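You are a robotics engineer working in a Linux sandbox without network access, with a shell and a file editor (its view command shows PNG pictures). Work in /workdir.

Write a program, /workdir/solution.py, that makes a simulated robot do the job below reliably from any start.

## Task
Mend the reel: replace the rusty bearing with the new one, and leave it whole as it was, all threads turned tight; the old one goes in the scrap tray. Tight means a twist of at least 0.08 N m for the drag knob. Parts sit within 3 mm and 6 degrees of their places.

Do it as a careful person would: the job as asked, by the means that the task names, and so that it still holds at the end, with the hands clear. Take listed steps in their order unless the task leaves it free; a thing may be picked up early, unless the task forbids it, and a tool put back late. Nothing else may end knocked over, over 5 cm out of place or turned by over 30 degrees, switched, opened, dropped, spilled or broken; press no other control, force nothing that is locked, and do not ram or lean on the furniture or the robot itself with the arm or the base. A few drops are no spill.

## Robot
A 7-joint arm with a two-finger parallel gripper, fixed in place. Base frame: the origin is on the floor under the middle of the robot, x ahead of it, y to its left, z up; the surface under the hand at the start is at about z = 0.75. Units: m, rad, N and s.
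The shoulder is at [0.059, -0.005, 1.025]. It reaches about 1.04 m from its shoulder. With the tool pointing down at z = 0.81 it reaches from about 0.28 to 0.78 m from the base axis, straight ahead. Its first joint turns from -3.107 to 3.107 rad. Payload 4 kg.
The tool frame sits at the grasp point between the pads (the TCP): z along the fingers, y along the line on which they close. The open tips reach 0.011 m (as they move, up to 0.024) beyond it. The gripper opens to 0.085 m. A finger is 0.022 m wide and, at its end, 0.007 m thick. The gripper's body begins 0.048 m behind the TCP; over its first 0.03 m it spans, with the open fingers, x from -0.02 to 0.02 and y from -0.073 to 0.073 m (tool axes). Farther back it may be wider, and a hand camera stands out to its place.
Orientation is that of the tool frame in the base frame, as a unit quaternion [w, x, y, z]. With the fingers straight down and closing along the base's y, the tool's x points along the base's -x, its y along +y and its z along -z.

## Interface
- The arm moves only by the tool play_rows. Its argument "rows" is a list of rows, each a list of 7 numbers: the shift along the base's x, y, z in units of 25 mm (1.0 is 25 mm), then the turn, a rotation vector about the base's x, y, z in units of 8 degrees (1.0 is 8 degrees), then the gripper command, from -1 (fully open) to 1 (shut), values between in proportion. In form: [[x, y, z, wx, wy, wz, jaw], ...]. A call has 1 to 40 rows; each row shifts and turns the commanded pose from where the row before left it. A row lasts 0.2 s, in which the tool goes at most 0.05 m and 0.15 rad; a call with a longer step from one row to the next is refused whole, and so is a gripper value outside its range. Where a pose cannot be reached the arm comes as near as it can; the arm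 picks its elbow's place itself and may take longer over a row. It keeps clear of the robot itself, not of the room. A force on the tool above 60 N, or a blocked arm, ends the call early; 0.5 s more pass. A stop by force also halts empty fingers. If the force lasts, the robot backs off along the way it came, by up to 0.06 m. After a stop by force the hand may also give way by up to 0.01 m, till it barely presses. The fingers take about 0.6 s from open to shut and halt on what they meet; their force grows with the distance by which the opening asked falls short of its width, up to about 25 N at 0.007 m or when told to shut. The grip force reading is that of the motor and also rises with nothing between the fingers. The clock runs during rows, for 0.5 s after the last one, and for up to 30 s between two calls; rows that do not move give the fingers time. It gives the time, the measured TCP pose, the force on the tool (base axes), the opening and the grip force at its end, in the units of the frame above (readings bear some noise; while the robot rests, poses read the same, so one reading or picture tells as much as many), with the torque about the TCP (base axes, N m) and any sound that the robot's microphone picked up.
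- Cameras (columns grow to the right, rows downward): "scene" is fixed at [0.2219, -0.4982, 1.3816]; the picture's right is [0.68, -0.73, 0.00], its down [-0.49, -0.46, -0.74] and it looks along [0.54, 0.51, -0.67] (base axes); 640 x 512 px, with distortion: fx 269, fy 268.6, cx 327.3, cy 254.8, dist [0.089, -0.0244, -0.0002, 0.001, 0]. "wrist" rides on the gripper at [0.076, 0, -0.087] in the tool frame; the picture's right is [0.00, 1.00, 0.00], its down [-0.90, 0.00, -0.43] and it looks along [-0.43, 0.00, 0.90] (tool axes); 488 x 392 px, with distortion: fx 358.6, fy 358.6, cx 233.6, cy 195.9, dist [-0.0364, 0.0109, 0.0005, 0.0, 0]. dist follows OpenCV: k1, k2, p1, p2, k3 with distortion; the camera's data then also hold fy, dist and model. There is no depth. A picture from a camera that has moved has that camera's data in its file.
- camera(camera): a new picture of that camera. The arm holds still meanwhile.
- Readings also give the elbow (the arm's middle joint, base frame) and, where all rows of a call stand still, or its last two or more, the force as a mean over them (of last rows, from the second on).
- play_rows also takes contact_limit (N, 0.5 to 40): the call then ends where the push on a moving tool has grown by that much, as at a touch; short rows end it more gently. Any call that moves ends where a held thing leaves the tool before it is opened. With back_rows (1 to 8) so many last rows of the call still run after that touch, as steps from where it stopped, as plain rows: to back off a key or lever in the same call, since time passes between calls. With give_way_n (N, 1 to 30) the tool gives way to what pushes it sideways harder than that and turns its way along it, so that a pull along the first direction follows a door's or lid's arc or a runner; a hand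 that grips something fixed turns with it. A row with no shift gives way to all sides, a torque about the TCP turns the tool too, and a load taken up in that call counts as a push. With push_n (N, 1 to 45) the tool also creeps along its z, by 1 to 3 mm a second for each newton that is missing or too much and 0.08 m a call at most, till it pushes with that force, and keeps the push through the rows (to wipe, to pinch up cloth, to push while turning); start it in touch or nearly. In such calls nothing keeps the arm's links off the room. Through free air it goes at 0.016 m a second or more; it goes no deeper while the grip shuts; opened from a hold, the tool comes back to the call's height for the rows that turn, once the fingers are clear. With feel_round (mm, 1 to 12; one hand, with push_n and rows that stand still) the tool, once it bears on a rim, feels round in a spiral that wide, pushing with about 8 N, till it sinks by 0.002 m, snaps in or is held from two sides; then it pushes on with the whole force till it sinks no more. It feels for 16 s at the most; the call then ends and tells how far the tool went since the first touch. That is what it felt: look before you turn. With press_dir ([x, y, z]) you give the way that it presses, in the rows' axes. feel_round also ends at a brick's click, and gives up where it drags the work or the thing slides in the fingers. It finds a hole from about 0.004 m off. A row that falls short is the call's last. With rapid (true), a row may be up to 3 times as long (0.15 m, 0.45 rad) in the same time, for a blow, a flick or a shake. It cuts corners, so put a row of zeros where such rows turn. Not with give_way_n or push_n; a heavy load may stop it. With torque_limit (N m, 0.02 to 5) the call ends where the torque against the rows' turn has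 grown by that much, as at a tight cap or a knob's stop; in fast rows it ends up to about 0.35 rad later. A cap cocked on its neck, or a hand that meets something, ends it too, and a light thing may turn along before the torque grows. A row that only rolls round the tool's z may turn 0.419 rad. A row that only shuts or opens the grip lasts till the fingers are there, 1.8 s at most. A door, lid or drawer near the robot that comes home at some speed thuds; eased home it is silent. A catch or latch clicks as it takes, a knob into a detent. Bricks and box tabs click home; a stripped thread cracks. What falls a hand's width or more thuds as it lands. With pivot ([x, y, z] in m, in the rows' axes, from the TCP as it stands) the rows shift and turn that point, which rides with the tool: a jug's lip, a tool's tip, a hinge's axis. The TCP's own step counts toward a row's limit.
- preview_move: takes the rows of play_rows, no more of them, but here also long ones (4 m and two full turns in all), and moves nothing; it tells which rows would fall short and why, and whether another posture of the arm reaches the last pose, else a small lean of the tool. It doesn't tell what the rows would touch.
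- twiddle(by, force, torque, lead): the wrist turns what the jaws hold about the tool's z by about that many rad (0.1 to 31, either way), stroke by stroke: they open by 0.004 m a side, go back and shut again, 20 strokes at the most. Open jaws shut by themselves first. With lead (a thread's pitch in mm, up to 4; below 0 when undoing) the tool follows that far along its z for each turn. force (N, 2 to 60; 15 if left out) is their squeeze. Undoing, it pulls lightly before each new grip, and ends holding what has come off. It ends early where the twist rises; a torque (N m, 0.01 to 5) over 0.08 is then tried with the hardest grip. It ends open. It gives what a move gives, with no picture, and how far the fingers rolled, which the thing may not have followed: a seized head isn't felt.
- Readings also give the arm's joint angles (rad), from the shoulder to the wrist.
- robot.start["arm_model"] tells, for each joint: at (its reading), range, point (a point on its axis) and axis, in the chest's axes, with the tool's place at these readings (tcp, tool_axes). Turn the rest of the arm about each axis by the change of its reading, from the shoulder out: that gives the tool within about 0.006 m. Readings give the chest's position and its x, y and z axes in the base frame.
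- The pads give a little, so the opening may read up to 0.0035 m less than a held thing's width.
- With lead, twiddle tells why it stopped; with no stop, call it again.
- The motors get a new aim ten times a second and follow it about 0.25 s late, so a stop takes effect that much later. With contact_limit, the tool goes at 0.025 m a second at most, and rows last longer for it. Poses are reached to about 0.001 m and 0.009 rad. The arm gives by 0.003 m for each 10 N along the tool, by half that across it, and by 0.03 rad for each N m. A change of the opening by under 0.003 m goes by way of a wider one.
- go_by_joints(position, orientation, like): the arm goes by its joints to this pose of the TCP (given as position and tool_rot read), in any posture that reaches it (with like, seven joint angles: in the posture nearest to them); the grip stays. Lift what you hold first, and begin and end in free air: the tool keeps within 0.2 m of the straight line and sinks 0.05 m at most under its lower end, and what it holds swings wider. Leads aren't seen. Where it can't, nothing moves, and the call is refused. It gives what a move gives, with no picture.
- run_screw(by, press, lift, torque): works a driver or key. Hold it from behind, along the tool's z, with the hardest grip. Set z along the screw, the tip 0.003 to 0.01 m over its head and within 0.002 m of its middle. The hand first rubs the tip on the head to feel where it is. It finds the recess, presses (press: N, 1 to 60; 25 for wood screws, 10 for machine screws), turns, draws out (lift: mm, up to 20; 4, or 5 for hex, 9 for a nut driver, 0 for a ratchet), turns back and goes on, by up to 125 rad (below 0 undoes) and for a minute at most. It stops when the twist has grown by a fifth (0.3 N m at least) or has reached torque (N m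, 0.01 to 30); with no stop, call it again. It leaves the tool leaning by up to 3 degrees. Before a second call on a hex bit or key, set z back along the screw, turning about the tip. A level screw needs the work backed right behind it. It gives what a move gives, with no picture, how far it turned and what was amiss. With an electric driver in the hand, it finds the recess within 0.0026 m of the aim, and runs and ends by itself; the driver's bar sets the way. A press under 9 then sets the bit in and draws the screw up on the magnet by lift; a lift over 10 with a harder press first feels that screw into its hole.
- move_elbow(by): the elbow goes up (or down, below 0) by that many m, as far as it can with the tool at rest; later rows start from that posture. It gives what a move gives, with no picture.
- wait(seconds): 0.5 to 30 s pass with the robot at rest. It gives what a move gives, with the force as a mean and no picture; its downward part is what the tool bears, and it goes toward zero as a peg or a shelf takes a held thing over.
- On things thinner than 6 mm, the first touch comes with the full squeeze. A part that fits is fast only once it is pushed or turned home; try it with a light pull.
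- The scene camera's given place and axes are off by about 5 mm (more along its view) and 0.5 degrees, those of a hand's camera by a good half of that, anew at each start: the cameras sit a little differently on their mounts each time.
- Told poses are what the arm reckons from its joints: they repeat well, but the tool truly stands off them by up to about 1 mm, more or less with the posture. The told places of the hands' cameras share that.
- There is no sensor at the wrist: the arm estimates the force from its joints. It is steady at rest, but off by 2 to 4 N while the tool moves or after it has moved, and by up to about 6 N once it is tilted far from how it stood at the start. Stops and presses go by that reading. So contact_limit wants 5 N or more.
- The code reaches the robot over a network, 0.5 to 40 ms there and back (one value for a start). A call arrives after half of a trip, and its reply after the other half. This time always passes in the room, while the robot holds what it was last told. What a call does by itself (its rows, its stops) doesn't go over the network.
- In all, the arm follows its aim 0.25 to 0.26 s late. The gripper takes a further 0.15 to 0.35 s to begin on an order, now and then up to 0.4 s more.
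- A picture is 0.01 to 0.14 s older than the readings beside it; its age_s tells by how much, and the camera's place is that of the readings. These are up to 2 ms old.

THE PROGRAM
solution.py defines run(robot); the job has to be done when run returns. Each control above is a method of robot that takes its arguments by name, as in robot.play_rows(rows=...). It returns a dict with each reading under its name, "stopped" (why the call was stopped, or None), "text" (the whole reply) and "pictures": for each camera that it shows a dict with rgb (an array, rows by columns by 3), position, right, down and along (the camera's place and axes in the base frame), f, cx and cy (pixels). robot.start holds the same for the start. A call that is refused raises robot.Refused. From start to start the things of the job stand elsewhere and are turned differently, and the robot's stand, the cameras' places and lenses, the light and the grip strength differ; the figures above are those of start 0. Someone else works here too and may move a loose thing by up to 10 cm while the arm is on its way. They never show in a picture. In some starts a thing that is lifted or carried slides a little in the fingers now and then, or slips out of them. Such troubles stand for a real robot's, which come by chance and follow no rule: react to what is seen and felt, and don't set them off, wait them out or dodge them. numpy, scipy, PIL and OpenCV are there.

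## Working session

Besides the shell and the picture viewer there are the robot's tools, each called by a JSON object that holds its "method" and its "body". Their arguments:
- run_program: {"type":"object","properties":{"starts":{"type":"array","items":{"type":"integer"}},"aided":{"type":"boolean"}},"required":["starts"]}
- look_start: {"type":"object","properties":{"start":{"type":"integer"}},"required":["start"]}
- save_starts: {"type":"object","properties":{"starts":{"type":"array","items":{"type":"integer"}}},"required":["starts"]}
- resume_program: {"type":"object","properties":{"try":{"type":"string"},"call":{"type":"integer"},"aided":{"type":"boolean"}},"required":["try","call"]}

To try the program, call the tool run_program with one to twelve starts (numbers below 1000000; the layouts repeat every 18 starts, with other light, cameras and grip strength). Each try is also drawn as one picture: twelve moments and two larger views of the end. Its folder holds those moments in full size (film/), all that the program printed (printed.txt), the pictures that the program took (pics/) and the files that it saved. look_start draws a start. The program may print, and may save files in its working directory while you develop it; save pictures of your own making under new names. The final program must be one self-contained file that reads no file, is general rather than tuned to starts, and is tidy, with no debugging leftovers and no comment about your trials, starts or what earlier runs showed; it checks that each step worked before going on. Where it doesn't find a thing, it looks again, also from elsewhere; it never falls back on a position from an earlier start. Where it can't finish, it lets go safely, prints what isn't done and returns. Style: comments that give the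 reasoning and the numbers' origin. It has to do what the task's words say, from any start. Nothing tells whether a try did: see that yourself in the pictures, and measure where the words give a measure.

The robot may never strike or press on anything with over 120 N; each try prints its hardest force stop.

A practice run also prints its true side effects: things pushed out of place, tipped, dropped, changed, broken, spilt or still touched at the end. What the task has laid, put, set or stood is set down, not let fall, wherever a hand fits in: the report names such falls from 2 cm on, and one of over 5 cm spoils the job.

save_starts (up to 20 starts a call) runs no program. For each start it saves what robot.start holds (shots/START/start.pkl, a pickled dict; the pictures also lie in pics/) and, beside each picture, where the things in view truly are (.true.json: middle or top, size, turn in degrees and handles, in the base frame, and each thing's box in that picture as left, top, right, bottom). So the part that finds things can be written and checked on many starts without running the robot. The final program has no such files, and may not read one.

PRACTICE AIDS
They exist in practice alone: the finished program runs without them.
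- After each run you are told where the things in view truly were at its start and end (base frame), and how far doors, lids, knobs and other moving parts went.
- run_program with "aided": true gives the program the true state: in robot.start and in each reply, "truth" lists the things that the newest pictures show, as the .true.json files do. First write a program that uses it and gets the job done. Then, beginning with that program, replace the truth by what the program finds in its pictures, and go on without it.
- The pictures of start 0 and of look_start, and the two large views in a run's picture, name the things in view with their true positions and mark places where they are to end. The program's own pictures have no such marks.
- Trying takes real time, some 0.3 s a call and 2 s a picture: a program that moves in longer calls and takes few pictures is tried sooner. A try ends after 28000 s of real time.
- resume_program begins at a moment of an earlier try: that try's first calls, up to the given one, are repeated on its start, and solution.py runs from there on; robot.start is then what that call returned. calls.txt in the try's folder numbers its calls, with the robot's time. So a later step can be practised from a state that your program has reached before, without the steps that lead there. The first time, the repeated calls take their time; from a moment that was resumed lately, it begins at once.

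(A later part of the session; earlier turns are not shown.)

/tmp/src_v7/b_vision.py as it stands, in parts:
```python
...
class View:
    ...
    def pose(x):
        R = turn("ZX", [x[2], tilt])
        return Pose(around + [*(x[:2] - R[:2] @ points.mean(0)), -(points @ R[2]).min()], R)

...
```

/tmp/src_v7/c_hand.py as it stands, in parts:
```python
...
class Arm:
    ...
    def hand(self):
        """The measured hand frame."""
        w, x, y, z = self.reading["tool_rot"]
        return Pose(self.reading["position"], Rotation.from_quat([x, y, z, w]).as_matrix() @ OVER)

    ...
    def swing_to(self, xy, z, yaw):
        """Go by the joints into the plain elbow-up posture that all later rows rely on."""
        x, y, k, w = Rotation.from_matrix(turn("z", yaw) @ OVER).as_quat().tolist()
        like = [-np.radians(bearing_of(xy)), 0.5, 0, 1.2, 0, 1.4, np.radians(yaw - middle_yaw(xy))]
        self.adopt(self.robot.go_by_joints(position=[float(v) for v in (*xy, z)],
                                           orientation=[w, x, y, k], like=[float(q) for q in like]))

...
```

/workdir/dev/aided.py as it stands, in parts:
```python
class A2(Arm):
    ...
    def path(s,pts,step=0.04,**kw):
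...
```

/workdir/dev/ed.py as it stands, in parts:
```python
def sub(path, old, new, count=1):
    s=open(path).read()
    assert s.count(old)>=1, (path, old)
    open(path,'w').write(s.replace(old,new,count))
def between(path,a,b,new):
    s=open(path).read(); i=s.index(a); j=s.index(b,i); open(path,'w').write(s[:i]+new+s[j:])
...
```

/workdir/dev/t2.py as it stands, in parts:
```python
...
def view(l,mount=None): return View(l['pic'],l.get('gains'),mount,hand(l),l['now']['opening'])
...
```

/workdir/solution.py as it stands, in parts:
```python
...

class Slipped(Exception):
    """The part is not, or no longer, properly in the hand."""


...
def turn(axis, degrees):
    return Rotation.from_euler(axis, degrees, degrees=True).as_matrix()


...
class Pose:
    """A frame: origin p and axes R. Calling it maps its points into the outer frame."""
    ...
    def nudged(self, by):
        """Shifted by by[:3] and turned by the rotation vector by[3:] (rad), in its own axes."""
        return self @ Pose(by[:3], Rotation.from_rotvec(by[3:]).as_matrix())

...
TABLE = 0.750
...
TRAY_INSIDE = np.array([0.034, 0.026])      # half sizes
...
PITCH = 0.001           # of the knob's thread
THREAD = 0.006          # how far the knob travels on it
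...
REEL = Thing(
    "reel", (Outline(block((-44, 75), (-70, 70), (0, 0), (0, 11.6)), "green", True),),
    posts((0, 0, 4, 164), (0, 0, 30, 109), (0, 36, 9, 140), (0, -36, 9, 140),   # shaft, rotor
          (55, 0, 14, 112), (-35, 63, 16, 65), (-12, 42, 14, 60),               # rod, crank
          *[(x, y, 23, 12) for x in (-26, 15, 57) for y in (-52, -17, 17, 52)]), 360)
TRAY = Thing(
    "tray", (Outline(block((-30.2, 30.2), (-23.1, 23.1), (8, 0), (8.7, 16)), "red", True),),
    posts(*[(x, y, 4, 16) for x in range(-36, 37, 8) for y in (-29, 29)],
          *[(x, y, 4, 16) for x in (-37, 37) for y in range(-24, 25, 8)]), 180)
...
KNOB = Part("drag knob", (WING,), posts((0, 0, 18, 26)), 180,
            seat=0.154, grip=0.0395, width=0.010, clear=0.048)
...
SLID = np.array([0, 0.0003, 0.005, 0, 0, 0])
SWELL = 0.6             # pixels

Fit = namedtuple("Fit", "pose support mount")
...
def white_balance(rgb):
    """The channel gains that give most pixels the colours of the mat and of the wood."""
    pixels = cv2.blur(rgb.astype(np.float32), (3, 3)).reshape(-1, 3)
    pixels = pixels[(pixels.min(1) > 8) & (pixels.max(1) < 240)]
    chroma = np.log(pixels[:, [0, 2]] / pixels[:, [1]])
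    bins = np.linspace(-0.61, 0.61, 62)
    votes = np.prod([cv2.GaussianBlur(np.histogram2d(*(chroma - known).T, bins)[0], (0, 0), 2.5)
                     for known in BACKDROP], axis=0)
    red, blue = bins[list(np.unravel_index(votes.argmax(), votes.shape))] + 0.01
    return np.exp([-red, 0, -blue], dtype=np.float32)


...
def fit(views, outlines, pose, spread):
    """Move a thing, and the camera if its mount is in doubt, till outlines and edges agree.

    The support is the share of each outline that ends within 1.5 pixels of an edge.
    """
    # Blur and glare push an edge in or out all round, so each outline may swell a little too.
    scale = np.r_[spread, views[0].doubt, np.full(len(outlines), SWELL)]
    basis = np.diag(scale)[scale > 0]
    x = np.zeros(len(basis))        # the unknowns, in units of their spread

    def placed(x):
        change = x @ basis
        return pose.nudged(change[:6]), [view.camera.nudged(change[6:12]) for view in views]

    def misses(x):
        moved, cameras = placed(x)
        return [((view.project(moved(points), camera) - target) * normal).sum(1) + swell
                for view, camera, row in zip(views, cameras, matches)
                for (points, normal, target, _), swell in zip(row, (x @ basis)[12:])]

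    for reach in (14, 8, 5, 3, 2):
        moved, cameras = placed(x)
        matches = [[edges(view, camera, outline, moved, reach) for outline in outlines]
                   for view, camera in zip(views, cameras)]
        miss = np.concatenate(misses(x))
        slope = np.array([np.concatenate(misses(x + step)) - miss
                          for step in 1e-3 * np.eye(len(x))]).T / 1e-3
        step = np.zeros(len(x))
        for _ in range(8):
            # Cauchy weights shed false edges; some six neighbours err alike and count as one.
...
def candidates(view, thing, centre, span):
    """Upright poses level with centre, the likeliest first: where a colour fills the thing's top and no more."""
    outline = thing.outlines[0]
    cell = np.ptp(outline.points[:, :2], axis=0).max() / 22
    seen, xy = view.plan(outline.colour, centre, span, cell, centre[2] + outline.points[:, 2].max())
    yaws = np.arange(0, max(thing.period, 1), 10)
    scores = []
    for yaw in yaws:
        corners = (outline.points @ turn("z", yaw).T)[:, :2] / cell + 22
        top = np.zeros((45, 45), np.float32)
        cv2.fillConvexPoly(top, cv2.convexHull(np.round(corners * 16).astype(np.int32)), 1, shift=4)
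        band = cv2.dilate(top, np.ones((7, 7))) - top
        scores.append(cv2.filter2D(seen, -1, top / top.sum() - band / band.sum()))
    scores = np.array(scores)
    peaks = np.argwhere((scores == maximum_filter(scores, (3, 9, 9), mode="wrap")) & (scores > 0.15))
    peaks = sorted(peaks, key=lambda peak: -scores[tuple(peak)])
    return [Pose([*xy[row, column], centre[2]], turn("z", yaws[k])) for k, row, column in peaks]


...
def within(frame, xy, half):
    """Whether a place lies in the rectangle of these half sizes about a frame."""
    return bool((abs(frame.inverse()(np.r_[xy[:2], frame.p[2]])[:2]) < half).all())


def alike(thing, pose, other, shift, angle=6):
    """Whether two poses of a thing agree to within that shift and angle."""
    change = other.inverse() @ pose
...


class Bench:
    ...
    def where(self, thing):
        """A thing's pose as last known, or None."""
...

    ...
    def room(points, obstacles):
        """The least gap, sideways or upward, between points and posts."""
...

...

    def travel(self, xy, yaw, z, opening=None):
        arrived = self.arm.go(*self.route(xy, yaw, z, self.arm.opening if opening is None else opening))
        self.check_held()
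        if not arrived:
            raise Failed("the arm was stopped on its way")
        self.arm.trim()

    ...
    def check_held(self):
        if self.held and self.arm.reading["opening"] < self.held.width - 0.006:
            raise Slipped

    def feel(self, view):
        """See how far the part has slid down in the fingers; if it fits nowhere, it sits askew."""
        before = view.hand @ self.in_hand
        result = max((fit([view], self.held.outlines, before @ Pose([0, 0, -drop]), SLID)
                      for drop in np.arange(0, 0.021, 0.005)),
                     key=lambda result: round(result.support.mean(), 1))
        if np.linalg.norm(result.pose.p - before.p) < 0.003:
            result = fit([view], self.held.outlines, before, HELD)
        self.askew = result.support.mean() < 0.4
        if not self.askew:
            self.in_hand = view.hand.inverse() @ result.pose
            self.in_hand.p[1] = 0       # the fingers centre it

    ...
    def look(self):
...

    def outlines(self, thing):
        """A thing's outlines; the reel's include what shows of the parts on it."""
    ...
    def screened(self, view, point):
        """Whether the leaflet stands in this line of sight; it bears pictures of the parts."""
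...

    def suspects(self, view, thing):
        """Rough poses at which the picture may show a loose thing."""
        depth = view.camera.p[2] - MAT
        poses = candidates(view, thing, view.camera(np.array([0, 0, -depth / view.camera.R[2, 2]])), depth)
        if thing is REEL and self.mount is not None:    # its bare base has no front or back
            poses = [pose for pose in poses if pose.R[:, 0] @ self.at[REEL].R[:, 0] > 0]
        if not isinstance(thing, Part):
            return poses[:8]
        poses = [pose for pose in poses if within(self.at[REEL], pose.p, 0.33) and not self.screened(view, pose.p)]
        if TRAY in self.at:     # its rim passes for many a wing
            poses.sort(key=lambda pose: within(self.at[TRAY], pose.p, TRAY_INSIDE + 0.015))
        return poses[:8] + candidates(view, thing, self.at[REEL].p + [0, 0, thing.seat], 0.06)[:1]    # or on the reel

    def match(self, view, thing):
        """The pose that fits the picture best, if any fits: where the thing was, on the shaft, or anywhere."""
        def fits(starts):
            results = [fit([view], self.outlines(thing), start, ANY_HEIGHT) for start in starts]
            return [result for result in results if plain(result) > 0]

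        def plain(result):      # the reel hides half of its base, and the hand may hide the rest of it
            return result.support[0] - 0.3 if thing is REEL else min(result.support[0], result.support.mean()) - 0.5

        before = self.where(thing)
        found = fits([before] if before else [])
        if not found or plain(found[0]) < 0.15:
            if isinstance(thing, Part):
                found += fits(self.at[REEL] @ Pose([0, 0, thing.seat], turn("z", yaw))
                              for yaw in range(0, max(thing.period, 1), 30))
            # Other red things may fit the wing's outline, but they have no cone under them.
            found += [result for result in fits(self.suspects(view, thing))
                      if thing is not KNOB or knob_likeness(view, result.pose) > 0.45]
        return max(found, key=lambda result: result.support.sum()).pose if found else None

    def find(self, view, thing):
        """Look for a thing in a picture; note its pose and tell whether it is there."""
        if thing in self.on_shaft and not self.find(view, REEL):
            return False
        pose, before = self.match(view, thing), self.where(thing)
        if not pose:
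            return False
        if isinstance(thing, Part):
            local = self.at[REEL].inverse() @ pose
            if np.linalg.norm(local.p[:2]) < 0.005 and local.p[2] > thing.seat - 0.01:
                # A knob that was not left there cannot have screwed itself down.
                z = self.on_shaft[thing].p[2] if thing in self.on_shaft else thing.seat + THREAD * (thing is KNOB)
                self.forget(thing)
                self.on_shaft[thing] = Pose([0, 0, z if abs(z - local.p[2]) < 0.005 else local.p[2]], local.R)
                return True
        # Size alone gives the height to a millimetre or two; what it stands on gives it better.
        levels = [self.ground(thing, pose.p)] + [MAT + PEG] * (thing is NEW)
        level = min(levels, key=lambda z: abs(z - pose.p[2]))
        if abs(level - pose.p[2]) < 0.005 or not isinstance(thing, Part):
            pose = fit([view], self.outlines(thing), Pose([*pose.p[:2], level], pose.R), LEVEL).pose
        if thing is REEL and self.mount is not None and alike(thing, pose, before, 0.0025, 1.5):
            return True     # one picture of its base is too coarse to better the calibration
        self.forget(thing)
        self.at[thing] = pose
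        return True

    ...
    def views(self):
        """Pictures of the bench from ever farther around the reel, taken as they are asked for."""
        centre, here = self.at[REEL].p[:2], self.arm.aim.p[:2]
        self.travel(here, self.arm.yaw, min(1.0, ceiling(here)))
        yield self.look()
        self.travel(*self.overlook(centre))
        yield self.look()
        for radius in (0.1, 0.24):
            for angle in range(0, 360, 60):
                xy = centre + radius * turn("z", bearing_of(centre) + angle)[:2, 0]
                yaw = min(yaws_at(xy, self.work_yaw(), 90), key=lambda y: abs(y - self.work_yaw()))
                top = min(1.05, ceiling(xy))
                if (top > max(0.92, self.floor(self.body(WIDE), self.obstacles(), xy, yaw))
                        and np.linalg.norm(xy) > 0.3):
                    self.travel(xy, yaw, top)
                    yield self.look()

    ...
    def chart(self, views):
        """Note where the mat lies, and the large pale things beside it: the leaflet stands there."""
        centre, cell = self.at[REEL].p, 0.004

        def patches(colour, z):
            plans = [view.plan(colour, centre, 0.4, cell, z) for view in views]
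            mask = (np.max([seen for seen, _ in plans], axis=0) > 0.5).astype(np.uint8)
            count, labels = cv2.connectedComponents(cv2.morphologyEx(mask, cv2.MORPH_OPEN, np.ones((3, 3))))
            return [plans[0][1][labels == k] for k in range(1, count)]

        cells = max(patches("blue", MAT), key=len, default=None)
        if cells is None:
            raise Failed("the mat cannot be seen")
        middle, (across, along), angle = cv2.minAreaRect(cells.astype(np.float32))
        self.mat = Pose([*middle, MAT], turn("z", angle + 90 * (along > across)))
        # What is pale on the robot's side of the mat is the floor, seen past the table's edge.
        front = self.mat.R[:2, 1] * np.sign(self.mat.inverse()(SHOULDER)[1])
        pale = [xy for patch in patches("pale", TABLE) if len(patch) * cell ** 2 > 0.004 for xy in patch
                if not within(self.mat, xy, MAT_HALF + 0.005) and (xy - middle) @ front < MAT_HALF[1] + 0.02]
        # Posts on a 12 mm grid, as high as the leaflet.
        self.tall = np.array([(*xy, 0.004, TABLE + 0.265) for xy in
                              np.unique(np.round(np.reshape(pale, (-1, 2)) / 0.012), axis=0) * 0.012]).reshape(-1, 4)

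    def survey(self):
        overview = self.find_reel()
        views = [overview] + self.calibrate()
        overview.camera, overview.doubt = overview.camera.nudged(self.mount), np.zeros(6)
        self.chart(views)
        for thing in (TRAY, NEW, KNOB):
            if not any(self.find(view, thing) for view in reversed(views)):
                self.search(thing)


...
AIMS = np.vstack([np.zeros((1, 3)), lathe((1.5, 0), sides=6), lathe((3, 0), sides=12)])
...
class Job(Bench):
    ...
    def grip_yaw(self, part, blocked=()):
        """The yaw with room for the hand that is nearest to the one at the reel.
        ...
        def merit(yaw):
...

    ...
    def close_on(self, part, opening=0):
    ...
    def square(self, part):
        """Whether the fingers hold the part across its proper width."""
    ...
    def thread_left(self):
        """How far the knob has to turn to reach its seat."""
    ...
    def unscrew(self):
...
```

```bash
cd /workdir && rm -rf /tmp/src_v8 && cp -r src /tmp/src_v8 && wc -l dev/main.py && awk 'length>110 {print FILENAME": "FNR": "length}' src/*.py; cat src/e_job.py
```

```text
1153 dev/main.py
src/b_vision.py: 175: 113
src/d_bench.py: 156: 115
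src/d_bench.py: 159: 118
src/d_bench.py: 162: 111
src/d_bench.py: 168: 116
src/d_bench.py: 192: 114
src/d_bench.py: 314: 117
src/e_job.py: 53: 118
src/e_job.py: 113: 112

# ---------------------------------------------------------------- the job

HOVER = 0.06            # over the gripping height: the finger tips then clear every loose part
ROOM = 0.008            # around the fingers; enough for the errors of eye and arm together
# A bore takes the shaft from 1.3 mm off, so these aims (hand axes) leave no gaps between them.
AIMS = np.vstack([np.zeros((1, 3)), lathe((1.5, 0), sides=6), lathe((3, 0), sides=12)])
# A bore that bears on the shaft catches at its shoulder; one of these shifts (hand axes) frees it.
WIGGLES = np.array([(0, 0, 0), (0, 1, 0), (0, -1, 0), (1, 0, 0), (-1, 0, 0), (0, 2, 0), (0, -2, 0)]) * 0.0012


class Job(Bench):
    """Takes parts up and puts them where they belong."""

    def __init__(self, robot):
        super().__init__(robot)
        self.wing = None                # the knob's yaw on the reel, as it was found

    # ---- taking a part

    def grip_yaw(self, part, blocked=()):
        """The yaw with room for the hand that is nearest to the one at the reel.

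        The closing fingers turn the knob's wing square from up to 30 degrees off. At any
        other yaw they hold it by its ends, which only serves to carry it to a better place.
        """
        pose, usual = self.where(part), self.work_yaw()
        if part in self.on_shaft:
            return min(yaws_at(pose.p, pose.yaw, 180), key=lambda y: abs(y - usual)) if part.period else usual
        obstacles, fingers = self.obstacles(without=part), hand_points(part.clear)

        def merit(yaw):
            room = self.room(Pose(pose.p + [0, 0, part.grip], turn("z", yaw))(fingers), obstacles)
            skew = part.period and abs(yaw - nearest(pose.yaw, yaw, part.period))
            return (min(room, ROOM) - np.interp(skew, (0, 30, 45), (0, 0.002, 0.005))
                    - 0.01 * sum(abs(yaw - other) < 25 for other in blocked) - 1e-6 * abs(yaw - usual))

        return max(yaws_at(pose.p, pose.yaw if part.period else usual, 15), key=merit)

    def reach_for(self, part):
        """Bring the open fingers down around a part."""
        def plan():
            pose = self.where(part)
            return pose.p[:2], self.grip_yaw(part, blocked), pose.p[2] + part.grip + HOVER

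        arm, blocked = self.arm, []
        for _ in range(6):
            self.approach(part, plan, part.clear)
            pose, above = self.where(part), arm.aim.p[2]
            lowest = self.ground(part, pose.p) + finger_reach(part.width) + 0.001
            if not arm.lower(max(pose.p[2] + part.grip, lowest)):
                blocked.append(arm.yaw)
            elif part in self.on_shaft or self.find(self.look(), part) and alike(part, self.where(part), pose, 0.003):
                return
            arm.go(dict(z=above, step=0.015))
        raise Failed(f"the fingers do not get round the {part.name}")

    def close_on(self, part, opening=0):
        self.arm.go(dict(opening=opening))
        seen = self.arm.hand.inverse() @ self.where(part)
        by_ends = part is KNOB and part not in self.on_shaft and 0.014 < self.arm.reading["opening"] < 0.039
        if not by_ends and not self.square(part):
            raise Slipped
        self.in_hand = Pose(seen.p * [1, 0, 1], seen.R if by_ends else np.eye(3))

    def square(self, part):
        """Whether the fingers hold the part across its proper width."""
        return abs(self.arm.reading["opening"] - part.width) < 0.004

    def wiggles(self, back):
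        """Tries at moving along the shaft; before each but the first, the hand backs off and shifts."""
        yield
        caught = self.arm.hand
        for shift in WIGGLES:
            self.arm.go(dict(z=self.arm.aim.p[2] + back), dict(xy=caught(shift)[:2]))
            yield

    def fetch(self, part):
        """Grip a part and draw it straight up, clear of any shaft or peg."""
        self.reach_for(part)
        if part is KNOB and part in self.on_shaft:
            self.unscrew()
        else:
            self.close_on(part)
        top = self.at[REEL].p[2] + SHAFT_TIP if part in self.on_shaft else self.where(part).p[2] + PEG
        self.forget(part)
        self.held = part
        # Slowly, for a stop comes a quarter second late, and a hard pull would lift the reel.
        if not any(self.arm.go(dict(z=top + 0.008 - self.in_hand.p[2], step=0.002), contact_limit=8)
                   for _ in self.wiggles(-0.002)):
            raise Failed(f"the {part.name} is stuck")
        self.check_held()

    # ---- the knob's thread

    def thread_left(self):
        """How far the knob has to turn to reach its seat."""
        return (self.on_shaft[KNOB].p[2] - KNOB.seat) / PITCH * 360

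    def take_wing(self, way, opening=0):
        """Swing the open fingers round the wing, and grip it where the wrist can turn farthest that way."""
        knob = self.where(KNOB)
        yaw = min(yaws_at(knob.p, knob.yaw, 180), key=lambda y: way * y)
        self.arm.go(dict(opening=KNOB.clear), dict(xy=knob.p[:2], z=knob.p[2] + KNOB.grip), dict(yaw=yaw))
        self.arm.trim()
        self.close_on(KNOB, opening)

    def wind(self, by, **guards):
        """Turn the gripped knob, up its thread if by > 0; tell whether it went all the way."""
        start, middle = self.arm.yaw, middle_yaw(self.arm.aim.p)
        done = self.arm.go(dict(yaw=np.clip(start + by, middle - 160, middle + 160)), **guards)
        turned = self.arm.yaw - start
        self.on_shaft[KNOB] = self.on_shaft[KNOB].nudged([0, 0, PITCH * turned / 360, 0, 0, np.radians(turned)])
        return done

    def comes_free(self):
        """Pull lightly: a thread holds the hand back by 2 mm or more of the first 3."""
        arm, z = self.arm, self.arm.aim.p[2]
        arm.go(dict(z=z + 0.003))
        return arm.aim.p[2] - arm.hand.p[2] < 0.0013 and arm.go(dict(z=z + 0.01, step=0.002), contact_limit=6)

    def unscrew(self):
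        if self.wing is None:
            self.wing = self.on_shaft[KNOB].yaw
        while self.thread_left() < 1.5 * THREAD / PITCH * 360:
            self.take_wing(+1)
            self.wind(180)
            if self.comes_free():
                return
        raise Failed("the drag knob does not come off")

    def catch_thread(self):
        """Give the knob its first half turn under a light push, and tell whether the thread took it."""
        self.on_shaft[KNOB] = Pose([0, 0, KNOB.seat + THREAD], turn("z", self.arm.yaw - self.at[REEL].yaw))
        self.arm.go(dict(z=self.arm.aim.p[2] - 0.001))
        self.wind(-180)
        if self.comes_free():
            self.forget(KNOB)
        return KNOB in self.on_shaft

    def tighten(self):
        """Run the knob down, then creep on till its wing pries the fingers apart.

        The arm's torque reading wavers by more than the 0.08 N m that are wanted. But a
        light grip only yields to 0.3 N m or more, by 0.4 mm for each degree: a sure sign.
        """
        while self.thread_left() > 25:
            self.take_wing(-1)
            self.wind(-min(180, self.thread_left() - 20), torque_limit=0.45)
        while self.thread_left() > -360:
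            self.take_wing(-1, KNOB.width - 0.003)
            for _ in range(40):
                before = self.arm.reading["opening"]
                if not self.wind(-3):
                    raise Failed("the arm was stopped while turning the drag knob")
                if self.arm.reading["opening"] - before > 0.0007 or self.arm.reading["wrist_torque"][2] > 0.6:
                    return
        raise Failed("the drag knob does not come tight")

    # ---- putting a part somewhere

    def touch_down(self, z):
        """Lower the part till it touches, and tell how far over z its underside has stopped."""
        self.arm.lower(z - 0.005 - self.in_hand.p[2])
        self.check_held()
        self.look()
        return (self.arm.hand @ self.in_hand).p[2] - z

    def let_go(self, part, opening):
        """Open, rise and see where the part has been left."""
        arm = self.arm
        self.held = None
        arm.go(dict(opening=opening), dict(z=min(arm.aim.p[2] + HOVER, ceiling(arm.aim.p[:2])), step=0.015))
        if not self.find(self.look(), part):
            self.search(part)

    def leave(self, opening):
        """Let go of the part where it stands."""
        part = self.held
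        self.at[part] = self.arm.hand @ self.in_hand
        self.let_go(part, opening)

    def free_spot(self, part):
        """The place on the mat, and the yaw, that leave most room, up to 20 mm, around hand and part."""
        axis, usual = self.at[REEL].p[:2], self.work_yaw()
        body, obstacles = hand_points(part.clear, part, Pose([0, 0, -part.grip])), self.obstacles()
        if NEW in self.at:      # the fingers will want to get at it
            obstacles = np.vstack([obstacles, [*self.at[NEW].p[:2], NEW.clear / 2 + 0.005, MAT + 0.048]])
        if part is KNOB and SPOOL in self.on_shaft:     # the spool needs more room, so it chooses first
            obstacles = np.vstack([obstacles, [*self.free_spot(SPOOL)[0], SPOOL.clear / 2, MAT + 0.048]])
        half = MAT_HALF - part.bulk[0, 2]
        options = []
        for x in np.linspace(-half[0], half[0], 33):
            for y in np.linspace(-half[1], half[1], 19):
                xy = self.mat(np.array([x, y, 0]))[:2]
                # Shun the leaflet, under which the hand could not fetch a part that gets moved.
                cost = 0.15 * (0.15 - np.linalg.norm(self.tall[:, :2] - xy, axis=1).min(initial=0.15))
                cost += 0.03 * np.linalg.norm(xy - axis)
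                for yaw in yaws_at(xy, usual, 90 if part.period else 360):
                    hand = Pose([*xy, MAT + part.grip], turn("z", yaw))
                    room = min(self.room(hand(body), obstacles), *(half - np.abs([x, y])) * 1.5, 0.02,
                               ceiling(xy) - (MAT + SHAFT_TIP + part.grip))
                    options.append((room - cost - 3e-5 * abs(yaw - usual), xy, yaw))
        return max(options, key=lambda option: option[0])[1:]

    def park(self):
        """Stand the part on the mat."""
        part = self.held
        for last_try in (False, True):
            self.travel(*self.free_spot(part), MAT + 0.035 - self.in_hand.p[2])
            self.look()
            if self.touch_down(MAT) < 0.006 or last_try:
                break
            # Either it hangs lower than it seems, or something has been put there meanwhile.
            self.travel(*self.overlook(self.at[REEL].p[:2]))
            view = self.look()
            for thing in list(self.at):
                self.find(view, thing)
        self.leave(min(part.clear, self.arm.reading["opening"] + 0.02))

    def in_tray(self, part):
        return within(self.at[TRAY], self.where(part).p, TRAY_INSIDE)

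    def scrap(self):
        """Set the old bearing down in the tray, with the fingers square to its sides."""
        def plan():
            tray, usual = self.at[TRAY], self.work_yaw()
            body, obstacles = self.body(0.025), self.obstacles(without=TRAY)
            options = [(tray(np.array([x, 0, TRAY_FLOOR + finger_reach(0)])), yaw)
                       for x in (0, -0.007, 0.007) for yaw in yaws_at(tray.p, tray.yaw, 90)]
            tcp, yaw = max(options, key=lambda option: (
                min(self.room(Pose(option[0], turn("z", option[1]))(body), obstacles), ROOM),
                -abs(option[1] - usual)))
            return tcp[:2], yaw, tcp[2] + 0.11      # from this high the fingers hide none of the tray

        for _ in range(4):
            self.approach(TRAY, plan)
            # The finger tips reach 4 mm below the bearing, and touch first.
            if self.touch_down(self.at[TRAY].p[2] + TRAY_FLOOR) < 0.009:
                self.leave(0.025)       # any wider, and the fingers would wedge in the tray
                if not self.in_tray(OLD):
                    raise Slipped
                return
        raise Failed("the old bearing does not get down into the tray")

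    def refit(self):
        """Slide the part down the shaft to its seat; screw the knob on."""
        part = self.held
        rest = part.seat + THREAD * (part is KNOB)

        def plan():
            reel, yaw = self.at[REEL], self.work_yaw()
            if part is KNOB:    # it comes tight after whole turns, and then stands as it did
                yaw = max(yaws_at(reel.p, reel.yaw + self.wing, 180))
            tcp = reel.p + [0, 0, SHAFT_TIP + MARGIN] + turn("z", yaw) @ (aim - self.in_hand.p)
            return tcp[:2], yaw, tcp[2]

        for aim in AIMS:
            if self.square(part):
                self.approach(REEL, plan)
            if self.askew or not self.square(part):     # it would jam: stand it down and grip it anew
                self.park()
                raise Slipped
            for _ in self.wiggles(0.002):
                gap = self.touch_down(self.at[REEL].p[2] + rest)
                if not 0.003 < gap < SHAFT_TIP - rest - 0.002:      # it is home, or has missed the shaft
                    break
            if self.catch_thread() if part is KNOB else gap < 0.003:
                break
        else:
            raise Failed(f"the {part.name} does not go on the shaft")
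        if aim.any():       # the part now marks the shaft better than the pictures did
            self.at[REEL].p[:2] = self.arm.hand(self.in_hand.p)[:2]
        self.held = None
        if part is KNOB:
            self.tighten()
        else:
            self.on_shaft[part] = Pose([0, 0, rest])
        self.let_go(part, part.clear)
        if part not in self.on_shaft or self.on_shaft[part].p[2] > part.seat + 0.003:
            raise Slipped

    # ---- the whole

    def move(self, part, put):
        """Take a part and put it away; if it is lost on the way, find it and begin again."""
        for _ in range(5):
            try:
                self.fetch(part)
                put()
                return
            except Slipped:
                self.held = None
                self.arm.rest(1.5)      # it may still be rolling
                self.arm.go(dict(opening=part.clear))
                self.search(part)
                if part is OLD and self.in_tray(part):
                    return
        raise Failed(f"the {part.name} keeps slipping")

    def withdraw(self):
        """Put down what is still held, and take the hand away from the work."""
        mishaps = (Failed, Slipped, self.robot.Refused)
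        with suppress(*mishaps):
            if self.held:
                self.park()
        with suppress(*mishaps):
            if self.held:       # there was no way to a free place, so it goes on whatever is below
                self.arm.lower(TABLE + finger_reach(0))
        with suppress(*mishaps):
            self.held = None
            self.arm.go(dict(opening=max(self.arm.opening, self.arm.reading["opening"] + 0.004)))
            if REEL in self.at:
                self.travel(*self.overlook(self.at[REEL].p[:2]))


def run(robot):
    job = Job(robot)
    steps = [("take the drag knob off", KNOB, job.park),
             ("take the spool off", SPOOL, job.park),
             ("put the rusty bearing in the tray", OLD, job.scrap),
             ("fit the new bearing", NEW, job.refit),
             ("put the spool back", SPOOL, job.refit),
             ("screw the drag knob tight", KNOB, job.refit)]
    try:
        job.survey()
        while steps:
            job.move(*steps[0][1:])
            steps.pop(0)
        print("The reel is mended, and the rusty bearing lies in the tray.")
    except (Failed, robot.Refused) as why:
        print(f"Stopped, because {why}. Not done: {'; '.join(step[0] for step in steps)}.")
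    job.withdraw()
```

```bash
cd /workdir && python3 - <<'EOF'
import sys; sys.path.insert(0,'dev')
from ed import *
# ---- things
sub(A,'''class Slipped(Exception):
    """The part is not, or no longer, properly in the hand."""
''','''class Slipped(Failed):
    """The step has to be begun again."""

    def __init__(self):
        super().__init__("a part was not properly in the hand")
''')
# ---- vision
sub(B,'''    """Upright poses level with centre, the likeliest first: where a colour fills the thing's top and no more."""
    outline = thing.outlines[0]
    cell = np.ptp(outline.points[:, :2], axis=0).max() / 22
''','''    """Poses level with centre, the likeliest first: where the thing's colour fills its top and no more."""
    outline = thing.outlines[0]
    cell = np.ptp(outline.points[:, :2], axis=0).max() / 22     # so it fits a grid of 45 at any yaw
''')
sub(B,'''SWELL = 0.6             # pixels
''','''SWELL = 0.6             # pixels by which blur and glare push an edge in or out, all round
''')
sub(B,'''    # Blur and glare push an edge in or out all round, so each outline may swell a little too.
''','''    # The unknowns are the thing's pose, the camera's mount and each outline's swell.
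''')
sub(B,'''    x = np.zeros(len(basis))        # the unknowns, in units of their spread
''','''    x = np.zeros(len(basis))        # in units of their spread
''')
sub(B,'''    for reach in (14, 8, 5, 3, 2):
''','''    for reach in (14, 8, 5, 3, 2):      # pixels; the first spans 6 mm from where the hand hovers
''')
sub(B,'''    bins = np.linspace(-0.61, 0.61, 62)
''','''    bins = np.linspace(-0.61, 0.61, 62)     # logs of the gains, 2 % apart
''')
# ---- arm
sub(C,'''        like = [-np.radians''','''        like = [-np.radians''')
# ---- bench
between(D,"        poses = [pose for pose in poses if within(self.at[REEL], pose.p, 0.33)","    def match(",'''        # A part stays within 0.33 m of the reel: the mat's half length, a shove and a bounce.
        poses = [pose for pose in poses
                 if within(self.at[REEL], pose.p, 0.33) and not self.screened(view, pose.p)]
        if TRAY in self.at:     # its rim passes for many a wing
            poses.sort(key=lambda pose: within(self.at[TRAY], pose.p, TRAY_INSIDE + 0.015))
        on_reel = candidates(view, thing, self.at[REEL].p + [0, 0, thing.seat], 0.06)
        return poses[:8] + on_reel[:1]

''')
sub(D,'''        """The pose that fits the picture best, if any fits: where the thing was, on the shaft, or anywhere."""''','''        """The pose that fits the picture best, if any: where the thing was, on the shaft, or anywhere."""''')
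sub(D,'''        def plain(result):      # the reel hides half of its base, and the hand may hide the rest of it
            return result.support[0] - 0.3 if thing is REEL else min(result.support[0], result.support.mean()) - 0.5
''','''        def plain(result):      # half of an outline has to show; less of the base, which the reel hides
            if thing is REEL:
                return result.support[0] - 0.3
            return min(result.support[0], result.support.mean()) - 0.5
''')
sub(D,'''                z = self.on_shaft[thing].p[2] if thing in self.on_shaft else thing.seat + THREAD * (thing is KNOB)
''','''                z = self.on_shaft.get(thing, Pose([0, 0, thing.seat + THREAD * (thing is KNOB)])).p[2]
''')
sub(D,'''        self.tall = np.array([(*xy, 0.004, TABLE + 0.265) for xy in
                              np.unique(np.round(np.reshape(pale, (-1, 2)) / 0.012), axis=0) * 0.012]).reshape(-1, 4)
''','''        grid = np.unique(np.round(np.reshape(pale, (-1, 2)) / 0.012), axis=0) * 0.012
        self.tall = np.array([(*xy, 0.004, TABLE + 0.265) for xy in grid]).reshape(-1, 4)
''')
sub(D,'''        before = view.hand @ self.in_hand
        result = max(''','''        before = view.hand @ self.in_hand
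        # A fit reaches some 3 mm, and the pads are left after 20. Of equal fits, the first is taken.
        result = max(''')
sub(D,'''        for radius in (0.1, 0.24):
''','''        for radius in (0.1, 0.24):      # to see behind the reel, then beyond the mat
''')
sub(D,'''    def survey(self):
''','''    def survey(self):
        """Find all that the job needs before anything is touched."""
''')
sub(D,'''    def travel(self, xy, yaw, z, opening=None):
''','''    def travel(self, xy, yaw, z, opening=None):
        """Take the hand to a place, and make sure that it got there with what it held."""
''')
sub(D,'''        if self.held and self.arm.reading["opening"] < self.held.width - 0.006:
''','''        """The pads give by 3.5 mm at most, so fingers that are 6 mm closer are empty."""
        if self.held and self.arm.reading["opening"] < self.held.width - 0.006:
''')
# ---- job
sub(E,"def grip_yaw(self, part, blocked=()):","def grip_yaw(self, part, blocked):")
sub(E,'''        def merit(yaw):
''','''        def merit(yaw):     # counted in room: a bad grip is worth 5 mm of it, a way found blocked all
''')
sub(E,'''            elif part in self.on_shaft or self.find(self.look(), part) and alike(part, self.where(part), pose, 0.003):
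                return
''','''            elif part in self.on_shaft:
                return
            elif self.find(self.look(), part) and alike(part, self.where(part), pose, 0.003):
                return          # nobody has moved it meanwhile
''')
sub(E,'''    def close_on(self, part, opening=0):
''','''    def close_on(self, part, opening=0):
        """Grip, check the width and note how the part sits. The wing is 10 mm thick and 34 long."""
''')
sub(E,'''        self.on_shaft[KNOB] = self.on_shaft[KNOB].nudged([0, 0, PITCH * turned / 360, 0, 0, np.radians(turned)])
''','''        self.on_shaft[KNOB] = self.on_shaft[KNOB] @ Pose([0, 0, PITCH * turned / 360], turn("z", turned))
''')
sub(E,'''    def unscrew(self):
''','''    def unscrew(self):
        """Undo the knob by half turns till it comes free; half as much again as its thread is the limit."""
''')
sub(E,'''        while self.thread_left() > 25:
''','''        while self.thread_left() > 25:      # fast, till 20 degrees short; the limit only guards the thread
''')
sub(E,'''            for _ in range(40):
''','''            for _ in range(40):     # 120 degrees, which the wrist has left from either end of the wing
''')
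sub(E,'''                # Shun the leaflet, under which the hand could not fetch a part that gets moved.
''','''                # Shun the leaflet, under which the hand could not fetch a part that gets moved.
                # After that, a short way and a small turn of the wrist are worth a few mm of room.
''')
sub(E,"mishaps = (Failed, Slipped, self.robot.Refused)","mishaps = (Failed, self.robot.Refused)")
sub(E,'''        for aim in AIMS:
            if self.square(part):
''','''        for aim in AIMS:    # a part counts as home within the task's 3 mm
            if self.square(part):
''')
EOF
sh dev/build.sh final; awk 'length>110 {print FILENAME": "FNR": "length}' src/*.py; python3 - <<'EOF'
import ast,re
s=open('/workdir/solution.py').read(); t=ast.parse(s)
names={n.id for n in ast.walk(t) if isinstance(n,ast.Name) and isinstance(n.ctx,ast.Load)}|{n.attr for n in ast.walk(t) if isinstance(n,ast.Attribute) and isinstance(n.ctx,ast.Load)}
for n in ast.walk(t):
    if isinstance(n,(ast.FunctionDef,ast.ClassDef)) and n.name not in names and not n.name.startswith('__'): print('unused def',n.name)
    if isinstance(n,(ast.Import,ast.ImportFrom)):
        for a in n.names:
            if (a.asname or a.name) not in names: print('unused import',a.name)
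    if isinstance(n,ast.Name) and isinstance(n.ctx,ast.Store) and n.id not in names and n.id!='_': print('unused var',n.id,n.lineno)
print(len(s.splitlines()), re.findall(r'(?i)\b(?:trial|truth|debug|start \d|earlier|open\()\w*',s))
EOF
sed -n '/^def finger_reach/,/^class Arm/p' src/c_hand.py
```

```text
unused def run
1170 []
def finger_reach(opening):
    """How far the tips stand past the TCP; they swing forward as they close."""
    return np.interp(opening, (0.025, 0.055, WIDE), (0.0245, 0.0195, 0.011))


def hand_points(opening, part=None, in_hand=None):
    """Points on the underside of the hand and of a part that it holds, in the hand frame."""
    half = max(opening, part.width if part else 0) / 2
    slabs = [(-0.011, 0.011, half, half + 0.011, -finger_reach(2 * half)),  # finger tips
             (-0.012, 0.012, half, half + 0.020, 0.0),                      # finger links
             (-0.014, 0.014, half, half + 0.034, 0.02),
             (-0.020, 0.020, 0, 0.073, 0.045),                              # knuckles
             (-0.097, 0.057, 0, 0.020, 0.08)]                               # camera and its mount
    points = np.array([(x, side * y, z) for x0, x1, y0, y1, z in slabs for side in (-1, 1)
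                       for x in np.linspace(x0, x1, int((x1 - x0) / 0.015) + 2)
                       for y in np.linspace(y0, y1, int((y1 - y0) / 0.015) + 2)])
    points = np.vstack([points, lathe((38, 85), (46, 140), sides=16)])      # palm and wrist
    if not part:
        return points
    radius, height = part.bulk[0, 2:] * 1000
    return np.vstack([points, in_hand(lathe((radius, 0), (radius / 2, 0), (radius, height), sides=12))])


def bearing_of(xy):
    """The direction from the shoulder to a place."""
    return np.degrees(np.arctan2(xy[1] - SHOULDER[1], xy[0] - SHOULDER[0]))


def ceiling(xy):
    """The highest TCP with the fingers down, 10 mm short of a straight arm.

    Of the arm's reach, 0.735 m lie between shoulder and wrist, and 0.31 m hang below that.
    """
    out = np.linalg.norm(xy - SHOULDER[:2], axis=-1)
    return SHOULDER[2] + np.sqrt(np.maximum(0.735 ** 2 - out ** 2, 0)) - 0.31 - 0.01


def middle_yaw(xy):
    """The yaw at which the last joint is in the middle of its range."""
    return bearing_of(xy) + 180


def yaws_at(xy, yaw, period):
    """The yaws, whole periods off the given one, that leave the last joint 20 degrees to spare."""
    middle = middle_yaw(xy)
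    return [y for y in nearest(yaw, middle, period) + period * np.arange(-12, 13) if abs(y - middle) <= 155]


class Arm:
```

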